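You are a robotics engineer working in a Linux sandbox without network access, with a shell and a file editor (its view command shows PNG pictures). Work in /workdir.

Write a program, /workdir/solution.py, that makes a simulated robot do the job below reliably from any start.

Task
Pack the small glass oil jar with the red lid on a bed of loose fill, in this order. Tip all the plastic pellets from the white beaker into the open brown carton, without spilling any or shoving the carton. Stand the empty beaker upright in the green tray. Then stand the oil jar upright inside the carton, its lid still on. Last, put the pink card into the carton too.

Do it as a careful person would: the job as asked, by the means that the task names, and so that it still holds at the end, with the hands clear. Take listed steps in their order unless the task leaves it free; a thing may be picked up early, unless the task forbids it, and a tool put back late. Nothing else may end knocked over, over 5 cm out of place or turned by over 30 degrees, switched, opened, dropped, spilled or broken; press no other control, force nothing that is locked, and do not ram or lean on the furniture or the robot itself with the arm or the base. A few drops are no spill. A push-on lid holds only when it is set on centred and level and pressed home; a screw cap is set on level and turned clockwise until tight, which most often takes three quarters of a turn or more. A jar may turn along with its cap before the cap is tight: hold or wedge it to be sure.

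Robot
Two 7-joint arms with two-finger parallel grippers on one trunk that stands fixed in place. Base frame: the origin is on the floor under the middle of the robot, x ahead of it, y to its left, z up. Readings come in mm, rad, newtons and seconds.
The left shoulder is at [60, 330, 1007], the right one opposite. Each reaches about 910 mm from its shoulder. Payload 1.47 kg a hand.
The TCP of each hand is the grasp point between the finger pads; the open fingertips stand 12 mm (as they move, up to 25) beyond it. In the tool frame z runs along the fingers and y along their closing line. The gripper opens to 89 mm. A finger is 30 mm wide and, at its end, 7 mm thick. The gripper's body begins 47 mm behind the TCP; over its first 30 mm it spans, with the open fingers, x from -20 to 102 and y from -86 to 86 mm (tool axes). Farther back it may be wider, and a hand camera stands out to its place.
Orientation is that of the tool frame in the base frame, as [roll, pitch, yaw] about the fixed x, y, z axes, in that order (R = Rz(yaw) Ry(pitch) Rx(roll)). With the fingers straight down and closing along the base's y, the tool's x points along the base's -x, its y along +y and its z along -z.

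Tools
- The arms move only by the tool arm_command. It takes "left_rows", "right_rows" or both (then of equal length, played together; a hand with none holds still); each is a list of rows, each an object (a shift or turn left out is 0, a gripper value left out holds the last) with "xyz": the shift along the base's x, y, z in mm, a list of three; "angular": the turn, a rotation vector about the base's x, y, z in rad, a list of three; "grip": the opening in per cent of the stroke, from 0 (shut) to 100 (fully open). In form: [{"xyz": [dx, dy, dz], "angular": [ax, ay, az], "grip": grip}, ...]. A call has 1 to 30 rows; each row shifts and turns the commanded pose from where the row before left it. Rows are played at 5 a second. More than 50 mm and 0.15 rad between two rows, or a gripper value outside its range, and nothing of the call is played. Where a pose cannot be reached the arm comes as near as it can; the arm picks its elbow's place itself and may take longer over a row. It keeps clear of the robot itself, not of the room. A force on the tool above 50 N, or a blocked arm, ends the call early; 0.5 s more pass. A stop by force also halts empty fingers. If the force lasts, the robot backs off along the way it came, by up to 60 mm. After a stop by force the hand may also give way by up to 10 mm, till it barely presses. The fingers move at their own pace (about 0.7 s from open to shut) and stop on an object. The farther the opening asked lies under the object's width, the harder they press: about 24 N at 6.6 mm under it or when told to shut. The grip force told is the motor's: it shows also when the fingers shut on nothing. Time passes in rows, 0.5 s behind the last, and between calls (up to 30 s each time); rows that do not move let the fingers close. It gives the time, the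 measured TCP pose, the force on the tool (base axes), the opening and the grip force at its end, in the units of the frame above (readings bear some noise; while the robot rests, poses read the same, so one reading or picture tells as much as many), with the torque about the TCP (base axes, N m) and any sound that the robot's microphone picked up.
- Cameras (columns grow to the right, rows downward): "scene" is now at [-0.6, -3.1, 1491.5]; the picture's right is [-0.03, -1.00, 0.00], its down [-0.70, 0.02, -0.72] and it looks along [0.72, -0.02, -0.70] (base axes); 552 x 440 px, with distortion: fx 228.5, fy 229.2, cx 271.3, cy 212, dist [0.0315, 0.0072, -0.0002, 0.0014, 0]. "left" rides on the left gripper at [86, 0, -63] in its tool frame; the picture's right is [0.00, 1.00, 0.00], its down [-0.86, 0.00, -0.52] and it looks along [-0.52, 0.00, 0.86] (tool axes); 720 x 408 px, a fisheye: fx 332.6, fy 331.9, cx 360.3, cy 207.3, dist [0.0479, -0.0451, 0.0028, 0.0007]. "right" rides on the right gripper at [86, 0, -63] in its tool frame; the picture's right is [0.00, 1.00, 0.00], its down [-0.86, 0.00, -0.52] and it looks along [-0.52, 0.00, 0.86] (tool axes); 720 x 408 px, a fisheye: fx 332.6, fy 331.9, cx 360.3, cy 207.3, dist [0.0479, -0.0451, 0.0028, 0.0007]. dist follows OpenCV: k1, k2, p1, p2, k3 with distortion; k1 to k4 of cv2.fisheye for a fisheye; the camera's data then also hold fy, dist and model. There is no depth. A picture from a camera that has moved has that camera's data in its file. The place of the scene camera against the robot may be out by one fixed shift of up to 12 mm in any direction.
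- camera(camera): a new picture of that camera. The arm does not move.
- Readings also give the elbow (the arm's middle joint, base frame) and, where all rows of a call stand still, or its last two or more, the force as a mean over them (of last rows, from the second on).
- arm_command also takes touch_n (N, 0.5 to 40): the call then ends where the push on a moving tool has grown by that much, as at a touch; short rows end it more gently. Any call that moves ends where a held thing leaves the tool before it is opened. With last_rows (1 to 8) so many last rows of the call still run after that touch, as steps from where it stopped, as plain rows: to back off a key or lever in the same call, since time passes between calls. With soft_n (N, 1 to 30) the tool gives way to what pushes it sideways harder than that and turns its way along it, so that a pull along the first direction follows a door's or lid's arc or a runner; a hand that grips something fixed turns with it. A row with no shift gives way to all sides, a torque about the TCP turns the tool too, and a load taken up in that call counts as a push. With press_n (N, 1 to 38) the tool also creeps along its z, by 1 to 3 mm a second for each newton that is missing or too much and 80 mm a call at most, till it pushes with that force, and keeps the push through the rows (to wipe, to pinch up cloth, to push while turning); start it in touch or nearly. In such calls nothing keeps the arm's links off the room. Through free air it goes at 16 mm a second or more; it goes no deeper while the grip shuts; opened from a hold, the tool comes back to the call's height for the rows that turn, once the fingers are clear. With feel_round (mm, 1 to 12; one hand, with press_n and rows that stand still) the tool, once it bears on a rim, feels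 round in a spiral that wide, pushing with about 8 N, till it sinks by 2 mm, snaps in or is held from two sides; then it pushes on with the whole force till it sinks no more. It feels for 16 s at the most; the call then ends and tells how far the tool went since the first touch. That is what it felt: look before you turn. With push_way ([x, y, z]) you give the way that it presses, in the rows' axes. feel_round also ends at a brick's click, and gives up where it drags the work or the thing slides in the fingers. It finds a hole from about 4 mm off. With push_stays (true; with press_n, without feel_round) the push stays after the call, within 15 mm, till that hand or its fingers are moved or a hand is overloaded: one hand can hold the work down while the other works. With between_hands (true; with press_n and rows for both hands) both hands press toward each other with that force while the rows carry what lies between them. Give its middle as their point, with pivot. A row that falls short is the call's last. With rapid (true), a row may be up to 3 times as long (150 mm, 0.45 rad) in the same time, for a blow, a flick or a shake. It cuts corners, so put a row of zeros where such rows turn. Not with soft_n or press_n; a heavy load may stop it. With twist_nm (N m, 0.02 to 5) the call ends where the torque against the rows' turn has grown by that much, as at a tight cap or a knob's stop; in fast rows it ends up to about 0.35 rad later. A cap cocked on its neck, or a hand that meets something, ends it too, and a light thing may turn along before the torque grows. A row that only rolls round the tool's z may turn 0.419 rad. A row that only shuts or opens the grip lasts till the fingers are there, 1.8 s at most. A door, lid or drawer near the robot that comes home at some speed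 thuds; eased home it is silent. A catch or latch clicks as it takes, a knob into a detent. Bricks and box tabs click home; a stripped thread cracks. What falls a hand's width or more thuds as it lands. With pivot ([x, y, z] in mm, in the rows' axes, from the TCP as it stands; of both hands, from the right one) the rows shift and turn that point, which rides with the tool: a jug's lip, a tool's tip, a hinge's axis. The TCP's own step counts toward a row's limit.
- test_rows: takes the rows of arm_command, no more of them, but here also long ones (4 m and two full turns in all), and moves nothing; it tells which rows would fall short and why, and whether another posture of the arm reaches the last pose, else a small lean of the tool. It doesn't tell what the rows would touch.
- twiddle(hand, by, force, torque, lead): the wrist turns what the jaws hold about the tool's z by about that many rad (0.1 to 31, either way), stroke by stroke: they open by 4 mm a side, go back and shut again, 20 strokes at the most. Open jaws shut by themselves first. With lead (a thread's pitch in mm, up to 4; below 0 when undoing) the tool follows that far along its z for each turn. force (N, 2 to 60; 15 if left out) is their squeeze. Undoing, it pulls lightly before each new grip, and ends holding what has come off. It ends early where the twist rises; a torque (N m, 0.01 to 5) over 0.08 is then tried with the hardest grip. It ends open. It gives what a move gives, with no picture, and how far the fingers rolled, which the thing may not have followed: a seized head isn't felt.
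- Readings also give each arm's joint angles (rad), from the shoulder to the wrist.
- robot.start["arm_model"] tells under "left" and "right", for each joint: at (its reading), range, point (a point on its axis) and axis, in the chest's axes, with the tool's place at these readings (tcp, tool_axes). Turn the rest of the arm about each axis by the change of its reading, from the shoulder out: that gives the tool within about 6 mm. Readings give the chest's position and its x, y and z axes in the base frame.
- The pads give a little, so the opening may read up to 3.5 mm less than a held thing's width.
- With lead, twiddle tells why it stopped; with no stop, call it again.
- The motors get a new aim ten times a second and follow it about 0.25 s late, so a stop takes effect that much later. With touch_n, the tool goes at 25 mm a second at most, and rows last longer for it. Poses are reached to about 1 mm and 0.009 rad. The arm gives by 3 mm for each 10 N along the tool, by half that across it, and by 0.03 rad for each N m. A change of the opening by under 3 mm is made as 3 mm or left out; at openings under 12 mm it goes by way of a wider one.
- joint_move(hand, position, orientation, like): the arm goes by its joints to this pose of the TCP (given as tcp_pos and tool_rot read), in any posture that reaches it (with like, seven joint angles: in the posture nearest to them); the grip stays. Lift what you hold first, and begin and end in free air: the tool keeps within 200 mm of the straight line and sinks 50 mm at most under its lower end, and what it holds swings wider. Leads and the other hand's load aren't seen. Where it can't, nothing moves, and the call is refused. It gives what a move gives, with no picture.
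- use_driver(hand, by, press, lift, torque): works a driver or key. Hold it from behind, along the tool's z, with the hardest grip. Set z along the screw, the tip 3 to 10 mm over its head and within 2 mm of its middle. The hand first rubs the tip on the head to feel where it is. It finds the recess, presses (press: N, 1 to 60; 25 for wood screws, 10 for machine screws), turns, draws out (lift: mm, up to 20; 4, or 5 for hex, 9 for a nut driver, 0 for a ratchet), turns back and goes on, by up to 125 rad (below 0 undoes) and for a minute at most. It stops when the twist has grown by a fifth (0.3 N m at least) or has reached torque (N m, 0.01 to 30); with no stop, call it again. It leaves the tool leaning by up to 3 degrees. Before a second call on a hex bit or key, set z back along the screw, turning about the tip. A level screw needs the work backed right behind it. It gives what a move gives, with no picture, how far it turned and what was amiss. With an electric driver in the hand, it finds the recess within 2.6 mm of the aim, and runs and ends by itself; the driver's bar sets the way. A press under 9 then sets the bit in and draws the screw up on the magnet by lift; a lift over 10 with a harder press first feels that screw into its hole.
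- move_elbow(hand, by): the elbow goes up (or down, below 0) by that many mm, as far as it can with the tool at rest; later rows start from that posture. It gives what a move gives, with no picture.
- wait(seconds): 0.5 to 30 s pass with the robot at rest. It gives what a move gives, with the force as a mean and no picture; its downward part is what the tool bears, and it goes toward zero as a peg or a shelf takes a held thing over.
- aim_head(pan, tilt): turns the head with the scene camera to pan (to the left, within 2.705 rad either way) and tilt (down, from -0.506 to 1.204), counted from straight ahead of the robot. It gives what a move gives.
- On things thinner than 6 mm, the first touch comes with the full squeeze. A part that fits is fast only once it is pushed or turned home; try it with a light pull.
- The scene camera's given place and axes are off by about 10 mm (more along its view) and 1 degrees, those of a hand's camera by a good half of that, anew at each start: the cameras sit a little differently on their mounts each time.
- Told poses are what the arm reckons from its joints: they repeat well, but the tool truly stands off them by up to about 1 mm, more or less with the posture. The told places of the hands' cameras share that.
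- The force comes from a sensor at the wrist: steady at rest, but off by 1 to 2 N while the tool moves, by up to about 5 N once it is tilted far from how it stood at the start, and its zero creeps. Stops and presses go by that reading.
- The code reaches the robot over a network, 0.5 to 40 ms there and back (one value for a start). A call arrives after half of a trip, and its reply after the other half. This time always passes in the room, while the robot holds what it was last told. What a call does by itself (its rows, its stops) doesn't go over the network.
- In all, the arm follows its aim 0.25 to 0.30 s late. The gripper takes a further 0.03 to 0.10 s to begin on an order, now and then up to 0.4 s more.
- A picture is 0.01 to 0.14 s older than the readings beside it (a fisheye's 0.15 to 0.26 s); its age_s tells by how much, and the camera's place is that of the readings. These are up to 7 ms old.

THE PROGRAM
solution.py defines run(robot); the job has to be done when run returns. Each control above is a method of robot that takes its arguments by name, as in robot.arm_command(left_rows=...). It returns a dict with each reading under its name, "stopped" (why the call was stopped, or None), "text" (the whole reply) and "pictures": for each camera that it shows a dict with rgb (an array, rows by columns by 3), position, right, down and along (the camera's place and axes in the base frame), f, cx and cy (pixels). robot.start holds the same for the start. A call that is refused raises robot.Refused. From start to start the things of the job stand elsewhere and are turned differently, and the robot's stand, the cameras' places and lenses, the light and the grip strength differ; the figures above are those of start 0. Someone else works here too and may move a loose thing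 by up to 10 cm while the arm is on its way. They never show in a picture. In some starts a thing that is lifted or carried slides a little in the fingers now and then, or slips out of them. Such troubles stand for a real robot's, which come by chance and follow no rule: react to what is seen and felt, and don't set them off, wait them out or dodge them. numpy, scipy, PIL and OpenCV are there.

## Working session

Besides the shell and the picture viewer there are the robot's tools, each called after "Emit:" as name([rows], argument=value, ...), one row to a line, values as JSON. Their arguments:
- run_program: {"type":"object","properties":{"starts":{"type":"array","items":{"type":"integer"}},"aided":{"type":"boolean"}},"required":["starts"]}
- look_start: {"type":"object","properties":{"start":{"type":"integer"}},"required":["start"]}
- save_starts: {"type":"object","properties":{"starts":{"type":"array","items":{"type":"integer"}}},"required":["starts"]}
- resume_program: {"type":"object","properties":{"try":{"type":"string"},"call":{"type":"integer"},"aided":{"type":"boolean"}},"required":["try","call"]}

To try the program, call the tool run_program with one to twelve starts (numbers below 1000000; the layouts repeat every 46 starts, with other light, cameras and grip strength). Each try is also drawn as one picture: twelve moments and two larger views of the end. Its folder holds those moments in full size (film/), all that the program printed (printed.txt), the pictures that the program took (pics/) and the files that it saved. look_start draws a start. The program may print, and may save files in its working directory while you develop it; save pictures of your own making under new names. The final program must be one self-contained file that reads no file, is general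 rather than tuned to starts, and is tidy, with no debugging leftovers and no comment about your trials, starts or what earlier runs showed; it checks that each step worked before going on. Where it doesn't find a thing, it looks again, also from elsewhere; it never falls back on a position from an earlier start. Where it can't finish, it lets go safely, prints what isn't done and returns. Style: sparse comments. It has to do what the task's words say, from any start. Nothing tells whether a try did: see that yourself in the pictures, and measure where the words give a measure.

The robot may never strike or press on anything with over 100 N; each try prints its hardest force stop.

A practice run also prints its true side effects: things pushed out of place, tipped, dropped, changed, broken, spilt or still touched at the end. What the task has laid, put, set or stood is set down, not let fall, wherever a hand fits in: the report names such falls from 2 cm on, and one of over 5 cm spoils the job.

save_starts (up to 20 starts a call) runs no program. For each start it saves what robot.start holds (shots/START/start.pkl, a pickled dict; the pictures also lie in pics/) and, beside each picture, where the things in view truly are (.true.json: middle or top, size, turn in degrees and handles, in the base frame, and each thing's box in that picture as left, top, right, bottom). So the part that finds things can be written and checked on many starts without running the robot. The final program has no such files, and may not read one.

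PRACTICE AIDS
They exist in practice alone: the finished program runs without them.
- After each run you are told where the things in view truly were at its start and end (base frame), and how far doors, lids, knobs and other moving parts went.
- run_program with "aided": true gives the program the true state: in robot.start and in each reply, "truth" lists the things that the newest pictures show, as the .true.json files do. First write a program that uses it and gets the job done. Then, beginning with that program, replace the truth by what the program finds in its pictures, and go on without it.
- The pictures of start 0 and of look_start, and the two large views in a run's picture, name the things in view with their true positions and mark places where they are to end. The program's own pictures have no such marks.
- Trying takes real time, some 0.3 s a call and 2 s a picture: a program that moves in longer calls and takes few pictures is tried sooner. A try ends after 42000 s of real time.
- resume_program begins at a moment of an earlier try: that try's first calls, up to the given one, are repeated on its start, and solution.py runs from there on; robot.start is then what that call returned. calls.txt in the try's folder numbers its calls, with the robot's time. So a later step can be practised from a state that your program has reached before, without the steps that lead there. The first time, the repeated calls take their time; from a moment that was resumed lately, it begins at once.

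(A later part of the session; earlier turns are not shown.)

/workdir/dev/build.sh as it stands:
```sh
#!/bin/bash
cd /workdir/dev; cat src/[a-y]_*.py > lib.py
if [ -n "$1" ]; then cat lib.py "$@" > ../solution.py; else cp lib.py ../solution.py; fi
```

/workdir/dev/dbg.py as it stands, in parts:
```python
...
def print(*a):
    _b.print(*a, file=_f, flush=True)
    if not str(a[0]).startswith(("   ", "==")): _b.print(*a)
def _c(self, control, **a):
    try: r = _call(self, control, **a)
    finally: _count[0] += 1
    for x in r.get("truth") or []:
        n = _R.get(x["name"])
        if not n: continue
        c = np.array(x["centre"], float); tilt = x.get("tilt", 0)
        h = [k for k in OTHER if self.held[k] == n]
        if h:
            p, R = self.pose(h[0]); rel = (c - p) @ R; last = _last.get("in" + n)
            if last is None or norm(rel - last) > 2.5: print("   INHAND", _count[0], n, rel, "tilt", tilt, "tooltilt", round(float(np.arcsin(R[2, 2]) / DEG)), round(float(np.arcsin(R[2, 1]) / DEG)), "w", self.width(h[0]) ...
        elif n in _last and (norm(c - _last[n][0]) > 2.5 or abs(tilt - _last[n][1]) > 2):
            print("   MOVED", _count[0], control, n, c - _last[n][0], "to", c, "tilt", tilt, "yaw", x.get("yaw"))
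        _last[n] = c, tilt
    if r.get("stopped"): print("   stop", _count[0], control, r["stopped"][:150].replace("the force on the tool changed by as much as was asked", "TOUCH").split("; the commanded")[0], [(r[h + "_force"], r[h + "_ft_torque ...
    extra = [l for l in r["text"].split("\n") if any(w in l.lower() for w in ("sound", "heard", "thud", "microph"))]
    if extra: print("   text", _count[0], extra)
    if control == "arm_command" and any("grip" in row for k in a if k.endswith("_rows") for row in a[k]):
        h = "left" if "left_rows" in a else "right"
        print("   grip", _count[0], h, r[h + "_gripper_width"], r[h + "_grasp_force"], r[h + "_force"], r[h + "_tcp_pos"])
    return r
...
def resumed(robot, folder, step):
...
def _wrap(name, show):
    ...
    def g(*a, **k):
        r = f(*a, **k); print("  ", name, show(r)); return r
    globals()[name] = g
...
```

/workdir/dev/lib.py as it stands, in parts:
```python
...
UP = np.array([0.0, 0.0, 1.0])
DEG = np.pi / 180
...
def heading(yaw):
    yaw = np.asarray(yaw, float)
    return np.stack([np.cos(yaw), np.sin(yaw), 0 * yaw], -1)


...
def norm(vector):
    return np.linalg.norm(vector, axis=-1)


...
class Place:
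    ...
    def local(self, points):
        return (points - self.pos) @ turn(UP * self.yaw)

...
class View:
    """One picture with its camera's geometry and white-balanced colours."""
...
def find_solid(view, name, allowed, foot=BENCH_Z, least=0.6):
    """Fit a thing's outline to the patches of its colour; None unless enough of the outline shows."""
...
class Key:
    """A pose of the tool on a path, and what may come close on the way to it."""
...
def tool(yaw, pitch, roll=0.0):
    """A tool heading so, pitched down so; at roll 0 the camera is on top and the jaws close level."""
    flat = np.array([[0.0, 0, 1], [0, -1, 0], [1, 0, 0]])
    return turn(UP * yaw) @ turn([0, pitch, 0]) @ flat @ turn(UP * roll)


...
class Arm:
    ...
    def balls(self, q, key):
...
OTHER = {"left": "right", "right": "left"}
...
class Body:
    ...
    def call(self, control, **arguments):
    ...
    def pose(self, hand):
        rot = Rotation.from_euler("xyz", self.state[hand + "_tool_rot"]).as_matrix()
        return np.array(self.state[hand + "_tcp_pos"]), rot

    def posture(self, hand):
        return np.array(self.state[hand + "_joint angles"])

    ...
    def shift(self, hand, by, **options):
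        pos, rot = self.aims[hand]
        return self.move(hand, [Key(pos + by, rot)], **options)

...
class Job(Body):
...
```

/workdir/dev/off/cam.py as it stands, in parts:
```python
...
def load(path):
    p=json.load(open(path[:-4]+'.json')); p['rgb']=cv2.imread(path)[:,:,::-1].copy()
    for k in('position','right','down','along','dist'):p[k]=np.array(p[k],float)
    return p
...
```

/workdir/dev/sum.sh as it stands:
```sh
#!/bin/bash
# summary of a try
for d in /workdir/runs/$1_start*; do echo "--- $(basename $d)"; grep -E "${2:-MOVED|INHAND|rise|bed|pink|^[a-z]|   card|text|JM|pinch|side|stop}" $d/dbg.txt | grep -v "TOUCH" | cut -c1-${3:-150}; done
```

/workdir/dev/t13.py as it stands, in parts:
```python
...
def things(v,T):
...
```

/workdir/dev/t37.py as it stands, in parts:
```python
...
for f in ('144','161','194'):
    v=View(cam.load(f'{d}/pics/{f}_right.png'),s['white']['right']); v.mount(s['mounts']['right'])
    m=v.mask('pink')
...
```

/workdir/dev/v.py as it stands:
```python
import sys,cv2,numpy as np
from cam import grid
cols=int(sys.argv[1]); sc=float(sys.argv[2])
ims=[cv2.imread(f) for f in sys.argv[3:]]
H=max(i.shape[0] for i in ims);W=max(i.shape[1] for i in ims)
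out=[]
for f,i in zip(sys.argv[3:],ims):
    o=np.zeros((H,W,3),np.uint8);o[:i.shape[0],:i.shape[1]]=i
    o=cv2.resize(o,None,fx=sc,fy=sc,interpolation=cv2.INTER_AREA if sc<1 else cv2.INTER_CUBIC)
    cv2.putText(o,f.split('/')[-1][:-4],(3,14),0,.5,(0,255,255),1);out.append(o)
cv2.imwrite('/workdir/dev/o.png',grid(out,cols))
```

Emit:
run_program(starts=[100,101,102,103,104,105,106,107,108,109,110,111])

```text
start 100: the program ran to its end; ended at 266 s after 156 calls; force stops 0; side effects: none; picture: runs/039_start100/film.png
truly, at the start (base frame, mm): pellet beaker middle [602.0, -147.0, 785.0], turned 13.0 degrees; packing carton middle [527.0, 195.0, 780.0], turned -43.0 degrees; tray middle [823.0, -295.0, 737.0], turned 133.0 degrees; oil jar middle [691.0, 338.0, 782.0], turned 130.0 degrees; lot card middle [493.0, -61.0, 721.0], turned -165.0 degrees
truly, at the end (base frame, mm): pellet beaker middle [822.0, -297.0, 789.0], turned -7.0 degrees; packing carton middle [527.0, 195.0, 780.0], turned -43.0 degrees; tray middle [823.0, -295.0, 737.0], turned 133.0 degrees; oil jar middle [577.0, 148.0, 798.0], turned 124.0 degrees; lot card middle [491.0, 250.0, 730.0], turned -132.0 degrees; lid middle [577.0, 148.0, 864.0], turned 124.0 degrees
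Done.

start 101: the program ran to its end; ended at 278 s after 158 calls; force stops 0; side effects: none; picture: runs/039_start101/film.png
truly, at the start (base frame, mm): pellet beaker middle [726.0, -166.0, 785.0], turned 48.0 degrees; packing carton middle [474.0, 52.0, 780.0], turned 43.0 degrees; tray middle [856.0, -455.0, 737.0], turned -133.0 degrees; oil jar middle [745.0, 279.0, 782.0], turned 73.0 degrees; lot card middle [575.0, -231.0, 721.0], turned -107.0 degrees
truly, at the end (base frame, mm): pellet beaker middle [860.0, -455.0, 789.0], turned -15.0 degrees; packing carton middle [474.0, 52.0, 780.0], turned 43.0 degrees; tray middle [856.0, -455.0, 737.0], turned -133.0 degrees; oil jar middle [519.0, 92.0, 798.0], turned 81.0 degrees; lot card middle [409.0, 39.0, 732.0], turned 53.0 degrees; lid middle [519.0, 92.0, 864.0], turned 81.0 degrees
Done.

start 102: the program ran to its end; ended at 343 s after 196 calls; force stops 0; side effects: none; picture: runs/039_start102/film.png
truly, at the start (base frame, mm): pellet beaker middle [685.0, -174.0, 785.0], turned -10.0 degrees; packing carton middle [511.0, 89.0, 780.0], turned 126.0 degrees; tray middle [796.0, -433.0, 737.0], turned -50.0 degrees; oil jar middle [650.0, 301.0, 782.0], turned -113.0 degrees; lot card middle [511.0, -187.0, 721.0], turned 135.0 degrees
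truly, at the end (base frame, mm): pellet beaker middle [803.0, -429.0, 789.0], turned -40.0 degrees; packing carton middle [511.0, 89.0, 780.0], turned 126.0 degrees; tray middle [796.0, -433.0, 737.0], turned -50.0 degrees; oil jar middle [549.0, 44.0, 798.0], turned -143.0 degrees; lot card middle [495.0, 119.0, 726.0], turned 38.0 degrees; lid middle [549.0, 43.0, 864.0], turned -143.0 degrees; work lamp plug middle [677.0, 455.0, 860.0], turned 45.0 degrees
While putting the card into the carton: the jaws missed the card.
Done.

start 103: the program ran to its end; ended at 365 s after 206 calls; force stops 0; side effects: none; picture: runs/039_start103/film.png
truly, at the start (base frame, mm): pellet beaker middle [695.0, -46.0, 785.0], turned 45.0 degrees; packing carton middle [570.0, 151.0, 780.0], turned -42.0 degrees; tray middle [781.0, -280.0, 737.0], turned 120.0 degrees; oil jar middle [614.0, 405.0, 782.0], turned 84.0 degrees; lot card middle [509.0, -85.0, 721.0], turned -135.0 degrees
truly, at the end (base frame, mm): pellet beaker middle [786.0, -277.0, 789.0], turned 4.0 degrees; packing carton middle [570.0, 151.0, 780.0], turned -42.0 degrees; tray middle [781.0, -280.0, 737.0], turned 120.0 degrees; oil jar middle [615.0, 108.0, 798.0], turned 69.0 degrees; lot card middle [532.0, 205.0, 726.0], turned -130.0 degrees; lid middle [615.0, 108.0, 864.0], turned 69.0 degrees
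While putting the card into the carton: the jaws missed the card.
Done.

start 104: the program ran to its end; ended at 274 s after 159 calls; force stops 0; side effects: none; picture: runs/039_start104/film.png
truly, at the start (base frame, mm): pellet beaker middle [735.0, -124.0, 785.0], turned -147.0 degrees; packing carton middle [451.0, 74.0, 780.0], turned -124.0 degrees; tray middle [799.0, -304.0, 737.0], turned -135.0 degrees; oil jar middle [715.0, 285.0, 782.0], turned -69.0 degrees; lot card middle [617.0, -192.0, 721.0], turned 155.0 degrees
truly, at the end (base frame, mm): pellet beaker middle [807.0, -304.0, 789.0], turned -159.0 degrees; packing carton middle [451.0, 74.0, 780.0], turned -124.0 degrees; tray middle [799.0, -304.0, 737.0], turned -135.0 degrees; oil jar middle [484.0, 127.0, 798.0], turned -97.0 degrees; lot card middle [405.0, 0.0, 726.0], turned -37.0 degrees; lid middle [485.0, 127.0, 865.0], turned -97.0 degrees
Done.

start 105: the program ran to its end; ended at 272 s after 162 calls; force stops 0; side effects: none; picture: runs/039_start105/film.png
truly, at the start (base frame, mm): pellet beaker middle [588.0, -4.0, 785.0], turned 51.0 degrees; packing carton middle [401.0, 132.0, 780.0], turned -130.0 degrees; tray middle [835.0, -367.0, 737.0], turned 134.0 degrees; oil jar middle [641.0, 244.0, 782.0], turned 168.0 degrees; lot card middle [535.0, -152.0, 721.0], turned 129.0 degrees; lid middle [641.0, 244.0, 849.0], turned 168.0 degrees
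truly, at the end (base frame, mm): pellet beaker middle [841.0, -361.0, 789.0], turned -9.0 degrees; packing carton middle [401.0, 132.0, 780.0], turned -130.0 degrees; tray middle [835.0, -367.0, 737.0], turned 134.0 degrees; oil jar middle [436.0, 187.0, 798.0], turned 171.0 degrees; lot card middle [402.0, 77.0, 732.0], turned 49.0 degrees; lid middle [437.0, 187.0, 864.0], turned 171.0 degrees; work lamp plug middle [641.0, 490.0, 860.0], turned 45.0 degrees
Done.

start 106: the program ran to its end; ended at 358 s after 204 calls; force stops 0; side effects: lot card was let fall 3 cm into its place; picture: runs/039_start106/film.png
truly, at the start (base frame, mm): pellet beaker middle [718.0, -117.0, 785.0], turned -5.0 degrees; packing carton middle [491.0, 39.0, 780.0], turned 22.0 degrees; tray middle [816.0, -322.0, 737.0], turned -53.0 degrees; oil jar middle [752.0, 328.0, 782.0], turned -52.0 degrees; lot card middle [566.0, -164.0, 721.0], turned 37.0 degrees
truly, at the end (base frame, mm): pellet beaker middle [823.0, -320.0, 789.0], turned -31.0 degrees; packing carton middle [491.0, 39.0, 780.0], turned 22.0 degrees; tray middle [816.0, -322.0, 737.0], turned -53.0 degrees; oil jar middle [550.0, 69.0, 798.0], turned -51.0 degrees; lot card middle [440.0, 0.0, 731.0], turned -145.0 degrees; lid middle [551.0, 70.0, 864.0], turned -51.0 degrees
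While putting the card into the carton: the jaws missed the card.
Done.

start 107: the program ran to its end; ended at 307 s after 178 calls; force stops 0; side effects: none; picture: runs/039_start107/film.png
truly, at the start (base frame, mm): pellet beaker middle [703.0, -147.0, 785.0], turned -23.0 degrees; packing carton middle [460.0, 148.0, 780.0], turned -43.0 degrees; tray middle [838.0, -317.0, 737.0], turned 123.0 degrees; oil jar middle [752.0, 384.0, 782.0], turned 22.0 degrees; lot card middle [573.0, -83.0, 721.0], turned 17.0 degrees
truly, at the end (base frame, mm): pellet beaker middle [843.0, -315.0, 789.0], turned -53.0 degrees; packing carton middle [460.0, 148.0, 780.0], turned -43.0 degrees; tray middle [838.0, -317.0, 737.0], turned 123.0 degrees; oil jar middle [510.0, 97.0, 798.0], turned -24.0 degrees; lot card middle [417.0, 219.0, 731.0], turned 52.0 degrees; lid middle [511.0, 96.0, 864.0], turned -24.0 degrees
While standing the jar in the carton: stopped in row 6 (left hand): the held thing left the tool; the commanded pose is now the measured one.
Done.

start 108: the program ran to its end; ended at 289 s after 172 calls; force stops 0; side effects: none; picture: runs/039_start108/film.png
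truly, at the start (base frame, mm): pellet beaker middle [704.0, -131.0, 785.0], turned 26.0 degrees; packing carton middle [518.0, 62.0, 780.0], turned 82.0 degrees; tray middle [856.0, -381.0, 737.0], turned 112.0 degrees; oil jar middle [692.0, 244.0, 782.0], turned -115.0 degrees; lot card middle [625.0, -223.0, 721.0], turned 155.0 degrees
truly, at the end (base frame, mm): pellet beaker middle [861.0, -381.0, 789.0], turned -35.0 degrees; packing carton middle [518.0, 62.0, 780.0], turned 82.0 degrees; tray middle [856.0, -381.0, 737.0], turned 112.0 degrees; oil jar middle [525.0, 125.0, 798.0], turned -130.0 degrees; lot card middle [518.0, 27.0, 731.0], turned 171.0 degrees; lid middle [525.0, 125.0, 865.0], turned -130.0 degrees
While putting the card into the carton: the card was moved.
Done.

start 109: the program ran to its end; ended at 296 s after 175 calls; force stops 0; side effects: none; picture: runs/039_start109/film.png
truly, at the start (base frame, mm): pellet beaker middle [615.0, -72.0, 785.0], turned 164.0 degrees; packing carton middle [491.0, 146.0, 780.0], turned 71.0 degrees; tray middle [791.0, -370.0, 737.0], turned -63.0 degrees; oil jar middle [666.0, 361.0, 782.0], turned -98.0 degrees; lot card middle [503.0, -158.0, 721.0], turned 93.0 degrees
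truly, at the end (base frame, mm): pellet beaker middle [795.0, -370.0, 789.0], turned 104.0 degrees; packing carton middle [491.0, 146.0, 780.0], turned 71.0 degrees; tray middle [791.0, -370.0, 737.0], turned -63.0 degrees; oil jar middle [508.0, 207.0, 798.0], turned -151.0 degrees; lot card middle [453.0, 89.0, 729.0], turned 162.0 degrees; lid middle [508.0, 207.0, 864.0], turned -151.0 degrees; work lamp plug middle [641.0, 490.0, 860.0], turned 45.0 degrees
While standing the jar in the carton: stopped in row 7 (left hand): the held thing left the tool; the commanded pose is now the measured one.
Done.

start 110: the program ran to its end; ended at 270 s after 154 calls; force stops 0; side effects: none; picture: runs/039_start110/film.png
truly, at the start (base frame, mm): pellet beaker middle [636.0, 95.0, 785.0], turned -136.0 degrees; packing carton middle [462.0, 218.0, 780.0], turned 29.0 degrees; tray middle [836.0, -260.0, 737.0], turned -32.0 degrees; oil jar middle [753.0, 449.0, 782.0], turned -86.0 degrees; lot card middle [593.0, -108.0, 721.0], turned -24.0 degrees
truly, at the end (base frame, mm): pellet beaker middle [848.0, -251.0, 789.0], turned 177.0 degrees; packing carton middle [462.0, 218.0, 780.0], turned 29.0 degrees; tray middle [836.0, -260.0, 737.0], turned -32.0 degrees; oil jar middle [524.0, 251.0, 798.0], turned -105.0 degrees; lot card middle [396.0, 210.0, 731.0], turned 69.0 degrees; lid middle [525.0, 250.0, 865.0], turned -105.0 degrees
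Done.

start 111: the program ran to its end; ended at 402 s after 218 calls; force stops 0; side effects: none; picture: runs/039_start111/film.png
truly, at the start (base frame, mm): pellet beaker middle [635.0, -75.0, 785.0], turned -127.0 degrees; packing carton middle [441.0, 168.0, 780.0], turned -134.0 degrees; tray middle [837.0, -378.0, 737.0], turned -127.0 degrees; oil jar middle [584.0, 361.0, 782.0], turned -168.0 degrees; lot card middle [551.0, 6.0, 721.0], turned -130.0 degrees
truly, at the end (base frame, mm): pellet beaker middle [841.0, -380.0, 789.0], turned -179.0 degrees; packing carton middle [441.0, 168.0, 780.0], turned -134.0 degrees; tray middle [829.0, -383.0, 737.0], turned -127.0 degrees; oil jar middle [486.0, 215.0, 798.0], turned 160.0 degrees; lot card middle [392.0, 96.0, 726.0], turned -44.0 degrees; lid middle [487.0, 215.0, 864.0], turned 160.0 degrees
While putting the card into the carton: stopped (right hand): the held thing left the tool; the commanded pose is now the measured one.
Done.
```

```bash
cd /workdir/runs; cp ../solution.py ../dev/sol_039.py; ls 039_start102; sed -n '120,175p' 039_start102/calls.txt | cut -c1-260
```

```text
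calls.txt
film
film.png
pics
printed.txt
solution.py
120 209.8 s arm_command
121 212.0 s arm_command
122 213.0 s wait
123 213.0 s camera
124 215.2 s arm_command
125 217.5 s joint_move
126 218.9 s joint_move
127 221.1 s joint_move
128 222.1 s wait
129 222.2 s camera
130 224.9 s arm_command
131 227.7 s arm_command
132 229.0 s arm_command
133 230.9 s arm_command
134 231.9 s wait
135 233.5 s arm_command
136 235.3 s arm_command
137 237.1 s arm_command
138 238.3 s arm_command
139 239.4 s wait
140 239.4 s camera
141 241.1 s arm_command
142 247.7 s arm_command
143 248.7 s wait
144 248.8 s camera
145 250.6 s arm_command
146 260.0 s arm_command
147 262.2 s arm_command
148 263.6 s arm_command
149 264.7 s wait
150 264.7 s camera
151 267.1 s arm_command
152 268.3 s arm_command
153 271.5 s arm_command
154 272.7 s arm_command
155 275.1 s arm_command
156 276.7 s arm_command
157 279.7 s arm_command
158 280.7 s wait
159 280.8 s camera
160 282.5 s arm_command
161 284.3 s joint_move
162 286.1 s joint_move
163 287.9 s joint_move
164 288.9 s wait
165 289.0 s camera
166 291.7 s arm_command
167 294.1 s arm_command
168 295.5 s arm_command
169 297.5 s arm_command
170 298.7 s arm_command
171 300.6 s arm_command
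172 301.8 s arm_command
173 303.0 s arm_command
174 305.8 s arm_command
175 309.7 s joint_move
```

View /workdir/runs/039_start111/film.png

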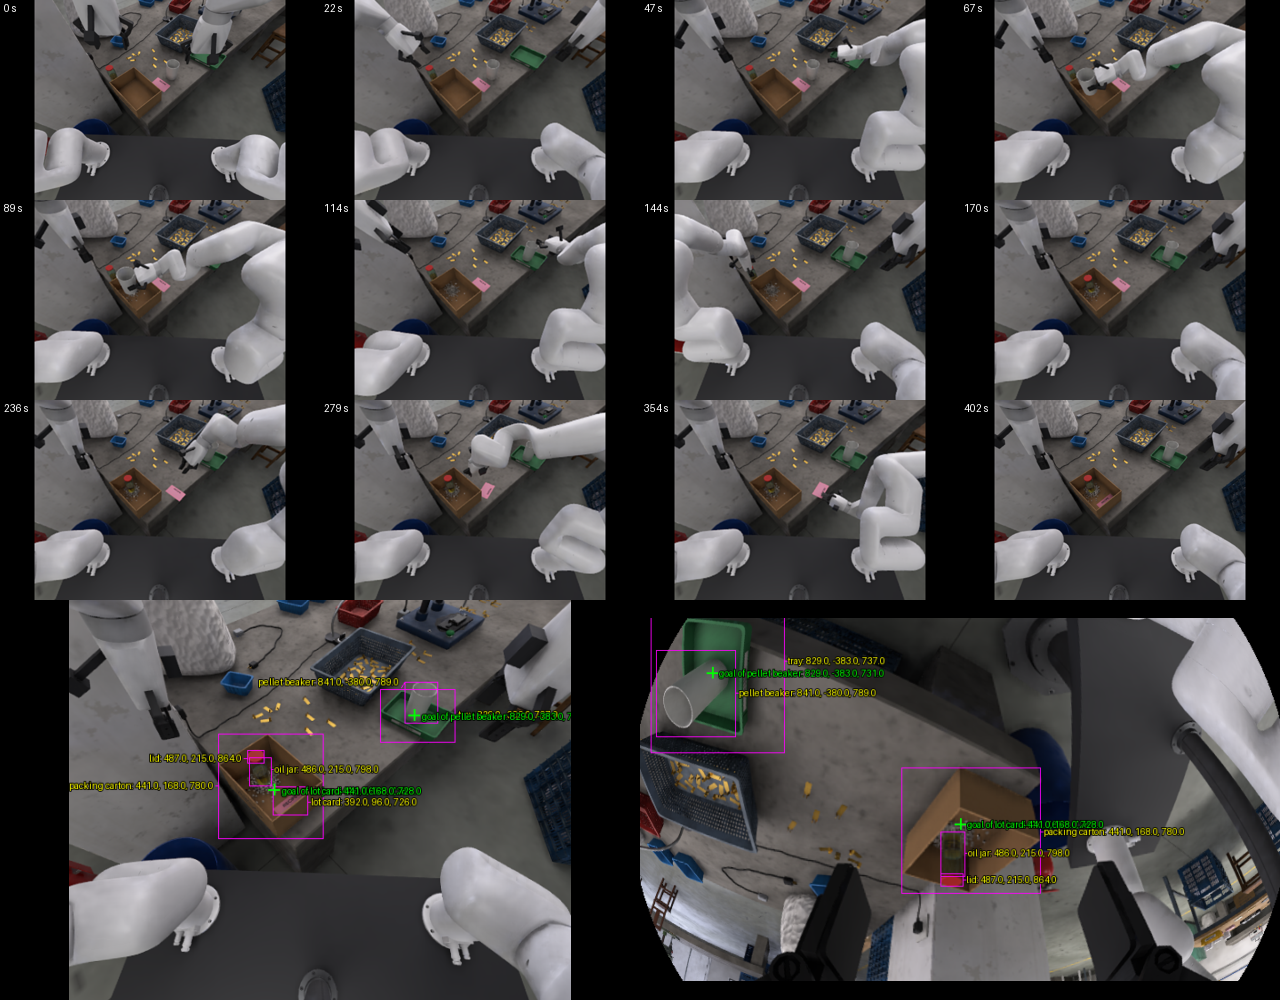

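```bash
cd /workdir/dev; sed -i 's/r = f(\*a, \*\*k); print("  ", name, show(r)); return r/r = f(*a, **k); print("   " + name, show(r)); return r/' dbg.py; cat >> dbg.py <<'EOF'
_pinch, _lower = Job.pinch_card, Job.lower
def _pc(self, p):
    print("   pinch", [float(k) for k in p.kind], round(p.draw), p.far, round(p.cost, 2), "card", self.bench.local(self.things["card"].pos)); return _pinch(self, p)
def _lo(self, hand, z, force):
    _lower(self, hand, z, force); print("   rise", self.held[hand], round(self.aims[hand][0][2] - z, 1))
Job.pinch_card, Job.lower = _pc, _lo
_rel = Job.release
def _re(self, hand, opening, keys):
    print("   release", self.held[hand], [(k.pos.round().tolist(), round(float(np.arcsin(-k.rot[2, 2]) / DEG))) for k in keys]); return _rel(self, hand, opening, keys)
Job.release = _re
EOF
./build.sh dbg.py
```

```text
(no output)
```

Emit:
run_program(starts=[102,103,106,111], aided=true)

```text
start 102: the program ran to its end; ended at 279 s after 161 calls; force stops 0; side effects: none; picture: runs/040_start102/film.png
truly, at the start (base frame, mm): pellet beaker middle [685.0, -174.0, 785.0], turned -10.0 degrees; packing carton middle [511.0, 89.0, 780.0], turned 126.0 degrees; tray middle [796.0, -433.0, 737.0], turned -50.0 degrees; oil jar middle [650.0, 301.0, 782.0], turned -113.0 degrees; lot card middle [511.0, -187.0, 721.0], turned 135.0 degrees
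truly, at the end (base frame, mm): pellet beaker middle [802.0, -431.0, 789.0], turned -40.0 degrees; packing carton middle [511.0, 89.0, 780.0], turned 126.0 degrees; tray middle [796.0, -433.0, 737.0], turned -50.0 degrees; oil jar middle [550.0, 43.0, 798.0], turned -141.0 degrees; lot card middle [492.0, 112.0, 732.0], turned 41.0 degrees; lid middle [550.0, 42.0, 864.0], turned -141.0 degrees; work lamp plug middle [677.0, 455.0, 860.0], turned 45.0 degrees
Done.

start 103: the program ran to its end; ended at 276 s after 156 calls; force stops 0; side effects: none; picture: runs/040_start103/film.png
truly, at the start (base frame, mm): pellet beaker middle [695.0, -46.0, 785.0], turned 45.0 degrees; packing carton middle [570.0, 151.0, 780.0], turned -42.0 degrees; tray middle [781.0, -280.0, 737.0], turned 120.0 degrees; oil jar middle [614.0, 405.0, 782.0], turned 84.0 degrees; lot card middle [509.0, -85.0, 721.0], turned -135.0 degrees
truly, at the end (base frame, mm): pellet beaker middle [785.0, -278.0, 789.0], turned 4.0 degrees; packing carton middle [570.0, 151.0, 780.0], turned -42.0 degrees; tray middle [781.0, -280.0, 737.0], turned 120.0 degrees; oil jar middle [607.0, 104.0, 798.0], turned 54.0 degrees; lot card middle [530.0, 209.0, 732.0], turned -133.0 degrees; lid middle [606.0, 104.0, 864.0], turned 54.0 degrees
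Done.

start 106: the program ran to its end; ended at 270 s after 155 calls; force stops 0; side effects: none; picture: runs/040_start106/film.png
truly, at the start (base frame, mm): pellet beaker middle [718.0, -117.0, 785.0], turned -5.0 degrees; packing carton middle [491.0, 39.0, 780.0], turned 22.0 degrees; tray middle [816.0, -322.0, 737.0], turned -53.0 degrees; oil jar middle [752.0, 328.0, 782.0], turned -52.0 degrees; lot card middle [566.0, -164.0, 721.0], turned 37.0 degrees
truly, at the end (base frame, mm): pellet beaker middle [822.0, -320.0, 789.0], turned -31.0 degrees; packing carton middle [491.0, 39.0, 780.0], turned 22.0 degrees; tray middle [816.0, -322.0, 737.0], turned -53.0 degrees; oil jar middle [549.0, 66.0, 798.0], turned -50.0 degrees; lot card middle [442.0, -8.0, 731.0], turned -156.0 degrees; lid middle [548.0, 66.0, 864.0], turned -50.0 degrees
Done.

start 111: the program ran to its end; ended at 295 s after 157 calls; force stops 0; side effects: none; picture: runs/040_start111/film.png
truly, at the start (base frame, mm): pellet beaker middle [635.0, -75.0, 785.0], turned -127.0 degrees; packing carton middle [441.0, 168.0, 780.0], turned -134.0 degrees; tray middle [837.0, -378.0, 737.0], turned -127.0 degrees; oil jar middle [584.0, 361.0, 782.0], turned -168.0 degrees; lot card middle [551.0, 6.0, 721.0], turned -130.0 degrees
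truly, at the end (base frame, mm): pellet beaker middle [837.0, -380.0, 789.0], turned -179.0 degrees; packing carton middle [441.0, 168.0, 780.0], turned -134.0 degrees; tray middle [828.0, -383.0, 737.0], turned -128.0 degrees; oil jar middle [469.0, 215.0, 798.0], turned 170.0 degrees; lot card middle [422.0, 126.0, 732.0], turned 136.0 degrees; lid middle [469.0, 214.0, 864.0], turned 170.0 degrees
Done.
```

```bash
cd /workdir/dev; ./sum.sh 040 "MOVED|INHAND|rise|pinch|release|stop|^[A-Z]" 200; grep -B12 -A3 "MOVED.*tray" ../runs/040_start111/dbg.txt | cut -c1-200
```

```text
--- 040_start102
   INHAND 41 beaker [-6.8  0.2  5.8] tilt 0 tooltilt -12 0 w 84.8
   INHAND 47 beaker [-0.8 -0.4  5.4] tilt 130 tooltilt 8 -50 w 82.3
   rise beaker -5.2
   release beaker [([799.0, -433.0, 796.0], 12), ([740.0, -477.0, 812.0], 12), ([740.0, -477.0, 952.0], 12)]
   INHAND 84 jar [ 0.9  0.3 37.2] tilt 0 tooltilt -90 0 w 55.6
   rise jar 2.5
   release jar [([549.0, 42.0, 832.0], 90), ([549.0, 42.0, 902.0], 90), ([549.0, 42.0, 972.0], 90)]
   MOVED 117 arm_command card [-17. -19.   0.] to [ 494. -207.  721.] tilt 0 yaw 135.0
   pinch [76.0, 127.0, -90.0, 0.0] 14 [39.5 -0.  70.2] 2.28 card [329.1  15.8   0. ]
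   MOVED 133 arm_command card [-10.  -8.   1.] to [ 483. -215.  722.] tilt 0 yaw 135.0
   INHAND 137 card [40.9  0.2 34.9] tilt 0 tooltilt 0 90 w 2.3
   rise card 6.9
   release card [([462.0, 90.0, 789.0], 67), ([434.0, 117.0, 794.0], 74), ([434.0, 117.0, 994.0], 74)]
   INHAND 148 card [41.2 -2.  38.9] tilt 48 tooltilt -67 23 w 22.1
   MOVED 149 arm_command card [-11.   9. -27.] to [492. 112. 732.] tilt 10 yaw 41.0
Done.
--- 040_start103
   INHAND 41 beaker [-6.8 -0.4  5.8] tilt 0 tooltilt -12 0 w 84.3
   rise beaker 0.9
   release beaker [([782.0, -280.0, 796.0], 12), ([722.0, -321.0, 812.0], 12), ([722.0, -321.0, 952.0], 12)]
   INHAND 84 jar [-0.6  0.  35.5] tilt 0 tooltilt -90 0 w 55.1
   rise jar 1.1
   release jar [([609.0, 104.0, 832.0], 90), ([609.0, 104.0, 902.0], 90), ([609.0, 104.0, 972.0], 90)]
   MOVED 115 arm_command card [-29. -28.   0.] to [ 480. -113.  721.] tilt 0 yaw -135.0
   pinch [127.0, 76.0, -90.0, 30.0] 0 [-51.4  -0.  110.3] 2.93 card [308.1  21.8   0. ]
   INHAND 132 card [-18.7  -0.   56.1] tilt 0 tooltilt 0 90 w 2.4
   rise card 0.8
   release card [([537.0, 202.0, 831.0], 50), ([502.0, 171.0, 828.0], 74), ([502.0, 171.0, 1028.0], 74)]
   INHAND 143 card [-19.2  -5.   56.1] tilt 57 tooltilt -50 28 w 22.1
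   MOVED 144 arm_command card [-14. -18. -46.] to [530. 209. 732.] tilt 11 yaw -133.0
Done.
--- 040_start106
   INHAND 41 beaker [-5.8 -0.2  6.3] tilt 0 tooltilt -12 0 w 84.0
   INHAND 56 beaker [ 3.4 -0.8  4.6] tilt 0 tooltilt -12 0 w 81.9
   rise beaker -9.5
   release beaker [([819.0, -325.0, 796.0], 12), ([768.0, -377.0, 812.0], 12), ([768.0, -377.0, 952.0], 12)]
   MOVED 85 arm_command jar [-1.  3.  1.] to [751. 331. 783.] tilt 0 yaw -52.0
   INHAND 86 jar [-11.2   0.8  36.6] tilt 0 tooltilt -70 0 w 55.2
   rise jar 2.5
   release jar [([549.0, 65.0, 832.0], 70), ([533.0, 48.0, 898.0], 70), ([523.0, 38.0, 965.0], 70)]
   INHAND 97 jar [-11.    1.1  34. ] tilt 0 tooltilt -70 0 w 75.9
   MOVED 117 arm_command card [-22. -22.   0.] to [ 544. -186.  721.] tilt 0 yaw 37.0
   pinch [127.0, 76.0, 90.0, 0.0] 0 [ 14.    0.  120.3] 2.44 card [355.2  16.5   0. ]
   INHAND 134 card [14.1 -0.2 55.5] tilt 0 tooltilt 0 -90 w 2.4
   INHAND 136 card [13.1 -0.1 59.3] tilt 62 tooltilt -62 -28 w 2.4
   rise card 4.0
   release card [([453.0, -16.0, 830.0], 62), ([509.0, -1.0, 810.0], 74), ([509.0, -1.0, 1010.0], 74)]
   INHAND 141 card [11.3  5.  60.9] tilt 57 tooltilt -62 -28 w 21.9
   MOVED 142 arm_command card [ 15.   7. -47.] to [442.  -8. 731.] tilt 5 yaw -156.0
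Done.
--- 040_start111
   INHAND 40 beaker [-6.4 -0.3  5.9] tilt 0 tooltilt -12 0 w 84.4
   INHAND 42 beaker [-18.1  -0.3   7.3] tilt 2 tooltilt -12 0 w 84.7
   INHAND 50 beaker [-5.8 -0.6  4.6] tilt 35 tooltilt -10 -35 w 82.9
   INHAND 55 beaker [ 7.8 -0.3  2.7] tilt 1 tooltilt -12 0 w 81.5
   rise beaker -11.5
   release beaker [([840.0, -378.0, 796.0], 12), ([774.0, -411.0, 812.0], 12), ([774.0, -411.0, 952.0], 12)]
   INHAND 61 beaker [ 5.2 -0.3  2.8] tilt 0 tooltilt -12 0 w 88.7
   MOVED 62 arm_command beaker [-7. -4.  0.] to [ 837. -380.  789.] tilt 0 yaw -179.0
   MOVED 62 arm_command tray [-9. -5.  0.] to [ 828. -383.  737.] tilt 0 yaw -128.0
   INHAND 86 jar [ 2.   0.1 35.9] tilt 0 tooltilt -90 0 w 55.1
   rise jar 1.1
   release jar [([469.0, 214.0, 832.0], 90), ([469.0, 214.0, 902.0], 90), ([469.0, 214.0, 972.0], 90)]
   MOVED 118 arm_command card [-90. -92.   0.] to [461. -85. 721.] tilt 0 yaw -130.0
   MOVED 119 arm_command card [-4. -3.  0.] to [457. -88. 721.] tilt 0 yaw -130.0
   pinch [127.0, 76.0, -90.0, 30.0] 3 [-51.4  -0.  110.3] 3.04 card [272.8  24.4   0. ]
   INHAND 136 card [-19.3   0.5  58.4] tilt 0 tooltilt 0 90 w 2.3
   rise card 3.0
   release card [([413.0, 119.0, 831.0], 50), ([384.0, 156.0, 828.0], 74), ([384.0, 156.0, 1028.0], 74)]
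   INHAND 146 card [-19.6  -4.7  58.9] tilt 57 tooltilt -50 28 w 22.0
   MOVED 147 arm_command card [-17.  15. -46.] to [422. 126. 732.] tilt 11 yaw 136.0
Done.
   INHAND 50 beaker [-5.8 -0.6  4.6] tilt 35 tooltilt -10 -35 w 82.9
   step stand_beaker at call 53
   plan [3] (0.02, 'direct') (0.1s)
   plan [49] (0.15, 'direct') (0.6s)
   INHAND 55 beaker [ 7.8 -0.3  2.7] tilt 1 tooltilt -12 0 w 81.5
   look 57 t=101 from [ 320.  384. 1212.] carton [-3.1  2.2] tray [4.4 0.7] jar [-0.9 -1.2]
   stop 60 arm_command stopped in row 4 (right hand): TOUCH [([-1.1, 0.2, 1.0], [-0.14, 0.13, -0.12], [840.6, -378.0, 784.5])]
   rise beaker -11.5
   release beaker [([840.0, -378.0, 796.0], 12), ([774.0, -411.0, 812.0], 12), ([774.0, -411.0, 952.0], 12)]
   INHAND 61 beaker [ 5.2 -0.3  2.8] tilt 0 tooltilt -12 0 w 88.7
   grip 61 right 88.7 0.0 [-0.8, 0.1, 0.4] [840.7, -378.0, 784.5]
   MOVED 62 arm_command beaker [-7. -4.  0.] to [ 837. -380.  789.] tilt 0 yaw -179.0
   MOVED 62 arm_command tray [-9. -5.  0.] to [ 828. -383.  737.] tilt 0 yaw -128.0
   look 65 t=119 from [ 731. -427. 1038.] beaker [-0.9 -1.2]
   step pack_jar at call 65
   plan [3] (0.42, [-0.7, -0.7, 0.4, 2.0, 0.5, 1.8, 1.5]) (0.1s)
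```

```bash
cd /workdir/dev; for s in 102 103 106 111; do ls ../runs/039_start$s/pics/*_right.png | sed 's/.*\///; s/_right.png//' | tr '\n' ' '; echo; done
```

```text
000 004 008 017 032 040 044 047 069 083 113 129 134 141 151 158 170 175 182 192 198 226 230 
000 004 008 015 030 039 043 046 068 082 112 129 134 141 151 159 176 185 189 196 206 211 235 241 
000 004 008 016 031 039 043 046 068 082 112 126 130 137 147 155 169 181 185 193 203 212 232 238 
000 004 008 015 030 038 042 045 067 082 096 114 128 133 141 152 160 182 194 199 207 217 221 246 253 
```

```bash
cd /workdir/dev; cat > x14.py <<'EOF'

def run(robot):
    job = resumed(robot, "040_start111", "stand_beaker")
    job.held = dict.fromkeys(OTHER)
    h = "right"
    def rep(tag):
        r = job.call("wait", seconds=1.0)
        p, R = job.pose(h)
        F, T = np.array(r[h + "_force"]), np.array(r[h + "_ft_torque"])
        _b.print(tag, p, "F", F, "T", T.round(3).tolist(), "tool F", F @ R, "tool T", (T @ R).round(3).tolist())
        return F, T
    rep("start")
    job.shift(h, UP * 5, step=1); rep("up5")
    job.shift(h, -UP * 5, step=1); rep("0")
    job.shift(h, -UP * 2, step=1); rep("-2")
    job.shift(h, -UP * 2, step=1); rep("-4")
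    q = job.posture(h); _b.print(q.round(2).tolist())
    room = job.room(h); c, r = job.arms[h].balls(q[None], Key(*job.pose(h)))
    for n in ("tray", "bench", "basket"): _b.print(n, (room[n](c) - r).round())
    _b.print(job.things["tray"])
    job.call("camera", camera="scene"); job.call("camera", camera="right")
    rot = tool(-50 * DEG, 50 * DEG, np.pi)
    job.call("camera", camera="left")
EOF
./build.sh dbg.py x14.py
```

```text
(no output)
```

Emit:
resume_program(try="040_start111", call=61, aided=true)

```text
start 111: the program ran to its end; ended at 126 s after 12 calls; force stops 0; side effects: pass tray is still touched; pellet jug is still touched; picture: runs/041_start111/film.png
truly, at the start (base frame, mm): pellet beaker middle [635.0, -75.0, 785.0], turned -127.0 degrees; packing carton middle [441.0, 168.0, 780.0], turned -134.0 degrees; tray middle [837.0, -378.0, 737.0], turned -127.0 degrees; oil jar middle [584.0, 361.0, 782.0], turned -168.0 degrees; lot card middle [551.0, 6.0, 721.0], turned -130.0 degrees
truly, at the end (base frame, mm): pellet beaker middle [844.0, -376.0, 789.0], turned -179.0 degrees; packing carton middle [441.0, 168.0, 780.0], turned -134.0 degrees; tray middle [836.0, -378.0, 737.0], turned -127.0 degrees; oil jar middle [584.0, 361.0, 782.0], turned -168.0 degrees; lot card middle [551.0, 6.0, 721.0], turned -130.0 degrees; brass contact middle [1025.0, -185.0, 731.0], turned -63.0 degrees; brass contact middle [1079.0, -223.0, 731.0], turned -135.0 degrees; brass contact middle [1109.0, -277.0, 731.0], turned 158.0 degrees; brass contact middle [1072.0, -181.0, 731.0], turned -32.0 degrees; brass contact middle [1110.0, -236.0, 731.0], turned -144.0 degrees; brass contact middle [1067.0, -152.0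, 731.0], turned 143.0 degrees; mesh basket middle [1103.0, -169.0, 772.0], turned -35.0 degrees; brass contact middle [1157.0, -277.0, 731.0], turned 99.0 degrees; brass contact middle [1109.0, -178.0, 731.0], turned -102.0 degrees; brass contact middle [1183.0, -297.0, 731.0], turned 72.0 degrees; brass contact middle [1163.0, -232.0, 731.0], turned 154.0 degrees
start [ 840.6 -378.2  784.5] F [-0.8  0.2  0.4] T [-0.06, 0.01, -0.11] tool F [ 0.3 -0.5 -0.7] tool T [-0.118, -0.036, -0.025]
up5 [ 840.5 -378.   788.9] F [-0.9  0.2  0.1] T [-0.04, -0.03, -0.12] tool F [-0.1 -0.6 -0.7] tool T [-0.128, 0.009, -0.023]
0 [ 840.6 -378.2  784.8] F [-0.6  0.1  0.5] T [-0.05, 0.01, -0.09] tool F [ 0.4 -0.4 -0.6] tool T [-0.096, -0.031, -0.021]
-2 [ 840.8 -378.1  783.8] F [-0.9  1.3  3.9] T [-0.24, 0.37, -0.2] tool F [ 3.8 -1.6 -1.1] tool T [-0.205, -0.439, -0.006]
-4 [ 840.9 -378.   783.1] F [-0.2  0.9  5.4] T [-0.36, 0.51, -0.15] tool F [ 5.3 -0.9 -1. ] tool T [-0.163, -0.618, -0.06]
[-0.05, 1.08, -0.21, 1.35, 2.3, 0.92, -2.48]
tray [[ 21.  38.  22.  38.  25.  32.  28.  35.  15.  13.  34.  32.  30.  39.  44.  40.  42.  47. 114. 110.  97.  13.  32.  58.  90. 109. 142. 205. 244. 313. 382. 396.]]
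bench [[ 53.  53.  57.  58.  60.  60.  54.  54.  45.  45.  46.  47.  49.  50.  62.  62.  65.  66. 137. 139. 132.  54.  81. 110. 141. 148. 191. 249. 261. 316. 371. 347.]]
basket [[168. 220. 178. 243. 205. 253. 214. 231. 226. 239. 152. 196. 164. 208. 148. 193. 161. 205. 210. 247. 273. 258. 293. 326. 359. 320. 344. 378. 394. 442. 494. 518.]]
Place(pos=array([ 841.4, -377.3,  720. ]), yaw=np.float64(0.9123056495445465), doubt=np.float64(13.983471139691275))
```

```bash
cd /workdir/dev; A=../runs/039_start102/pics; B=../runs/039_start103/pics; C=../runs/039_start106/pics; python v.py 3 0.66 $A/151_right.png $A/158_right.png $A/170_right.png $B/151_right.png $B/159_right.png $B/176_right.png $C/147_right.png $C/155_right.png $C/169_right.png; python - <<'EOF'
import cam,glob
from lib import *
np.set_printoptions(precision=1,suppress=True)
for s,ns in ((102,(134,141,151,158,170,175,182,192,198)),(103,(134,141,151,159,176,185,189,196,206,211)),(106,(130,137,147,155,169,181,185,193,203,212)),(111,(133,141,152,160,182,194,199,207,217,221))):
    d=f'/workdir/runs/039_start{s}/pics/'
    w=View(cam.load(d+'000_right.png')).white
    for n in ns:
        v=View(cam.load(d+f'{n:03d}_right.png'),w)
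        p=find_solid(v,'card',lambda p:norm(p[:2]-(550,-100))<350)
        print(s,n,v.pos,p and (p.pos@heading(-45*DEG)).round(),p and (p.pos@heading(45*DEG)).round(),p and round(p.yaw/DEG))
EOF
```

```text
102 134 [ 510.9 -186.3 1039.9] 495.0 236.0 -45
102 141 [ 522.2 -261.7  817.1] 493.0 235.0 -45
102 151 [ 512.3 -185.4 1040.2] 499.0 208.0 -44
102 158 [ 365.6 -270.5  851.9] 500.0 205.0 -45
102 170 [ 365.5 -270.1  852.6] 564.0 259.0 -46
102 175 [ 580.2 -216.  1041. ] 562.0 265.0 -46
102 182 [ 591.3 -288.4  817.4] 560.0 265.0 -46
102 192 [ 560.7 -232.6 1040.8] 560.0 215.0 -45
102 198 [ 414.6 -311.3  852.3] 566.0 211.0 -46
103 134 [ 509.   -85.1 1041.4] 422.0 293.0 45
103 141 [458.4 -12.9 818. ] None None None
103 151 [ 493.6  -99.  1041. ] 427.0 251.0 45
103 159 [ 332.8 -247.   852.1] 426.0 246.0 45
103 176 [ 568.3  151.1 1110.5] 446.0 301.0 49
103 185 [ 320.1 -380.2 1210.5] 444.0 323.0 46
103 189 [ 538.6  -90.1 1041.1] 438.0 318.0 47
103 196 [ 547.8 -164.6  816.5] None None None
103 206 [ 511.5 -114.9 1041.1] 439.0 256.0 47
103 211 [ 340.3 -235.6  853.2] 448.0 248.0 47
106 130 [ 566.6 -165.1 1040.3] 519.0 283.0 37
106 137 [ 578.2 -239.5  816.4] 519.0 286.0 40
106 147 [ 564.1 -165.7 1040.8] 519.0 253.0 38
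106 155 [ 459.3 -341.3  852.2] 514.0 261.0 37
106 169 [ 489.9   38.6 1111.2] None None None
106 181 [ 320.1 -380.1 1210.8] 591.0 309.0 33
106 185 [ 638.7 -200.6 1040.2] 595.0 308.0 33
106 193 [ 647.4 -274.1  816.8] None None None
106 203 [ 617.3 -219.8 1041.1] 596.0 254.0 34
106 212 [ 503.9 -388.7  852. ] 591.0 262.0 34
111 133 [ 550.3    7.4 1040.1] 391.0 401.0 51
111 141 [623.2  77.8 816.8] 391.0 395.0 51
111 152 [ 490.3  -92.9 1040.5] 410.0 277.0 50
111 160 [ 331.9 -210.4  852.6] 412.0 278.0 51
111 182 [ 443.3  166.8 1111.3] None None None
111 194 [ 321.1 -379.  1210.5] 372.0 318.0 -26
111 199 [ 501.1  -32.7 1040. ] 385.0 334.0 -27
111 207 [571.2  34.5 817.6] 385.0 329.0 -27
111 217 [ 527.5 -127.3 1040.4] 457.0 269.0 -28
111 221 [ 485.7 -278.6  851.2] 459.0 257.0 -28
```

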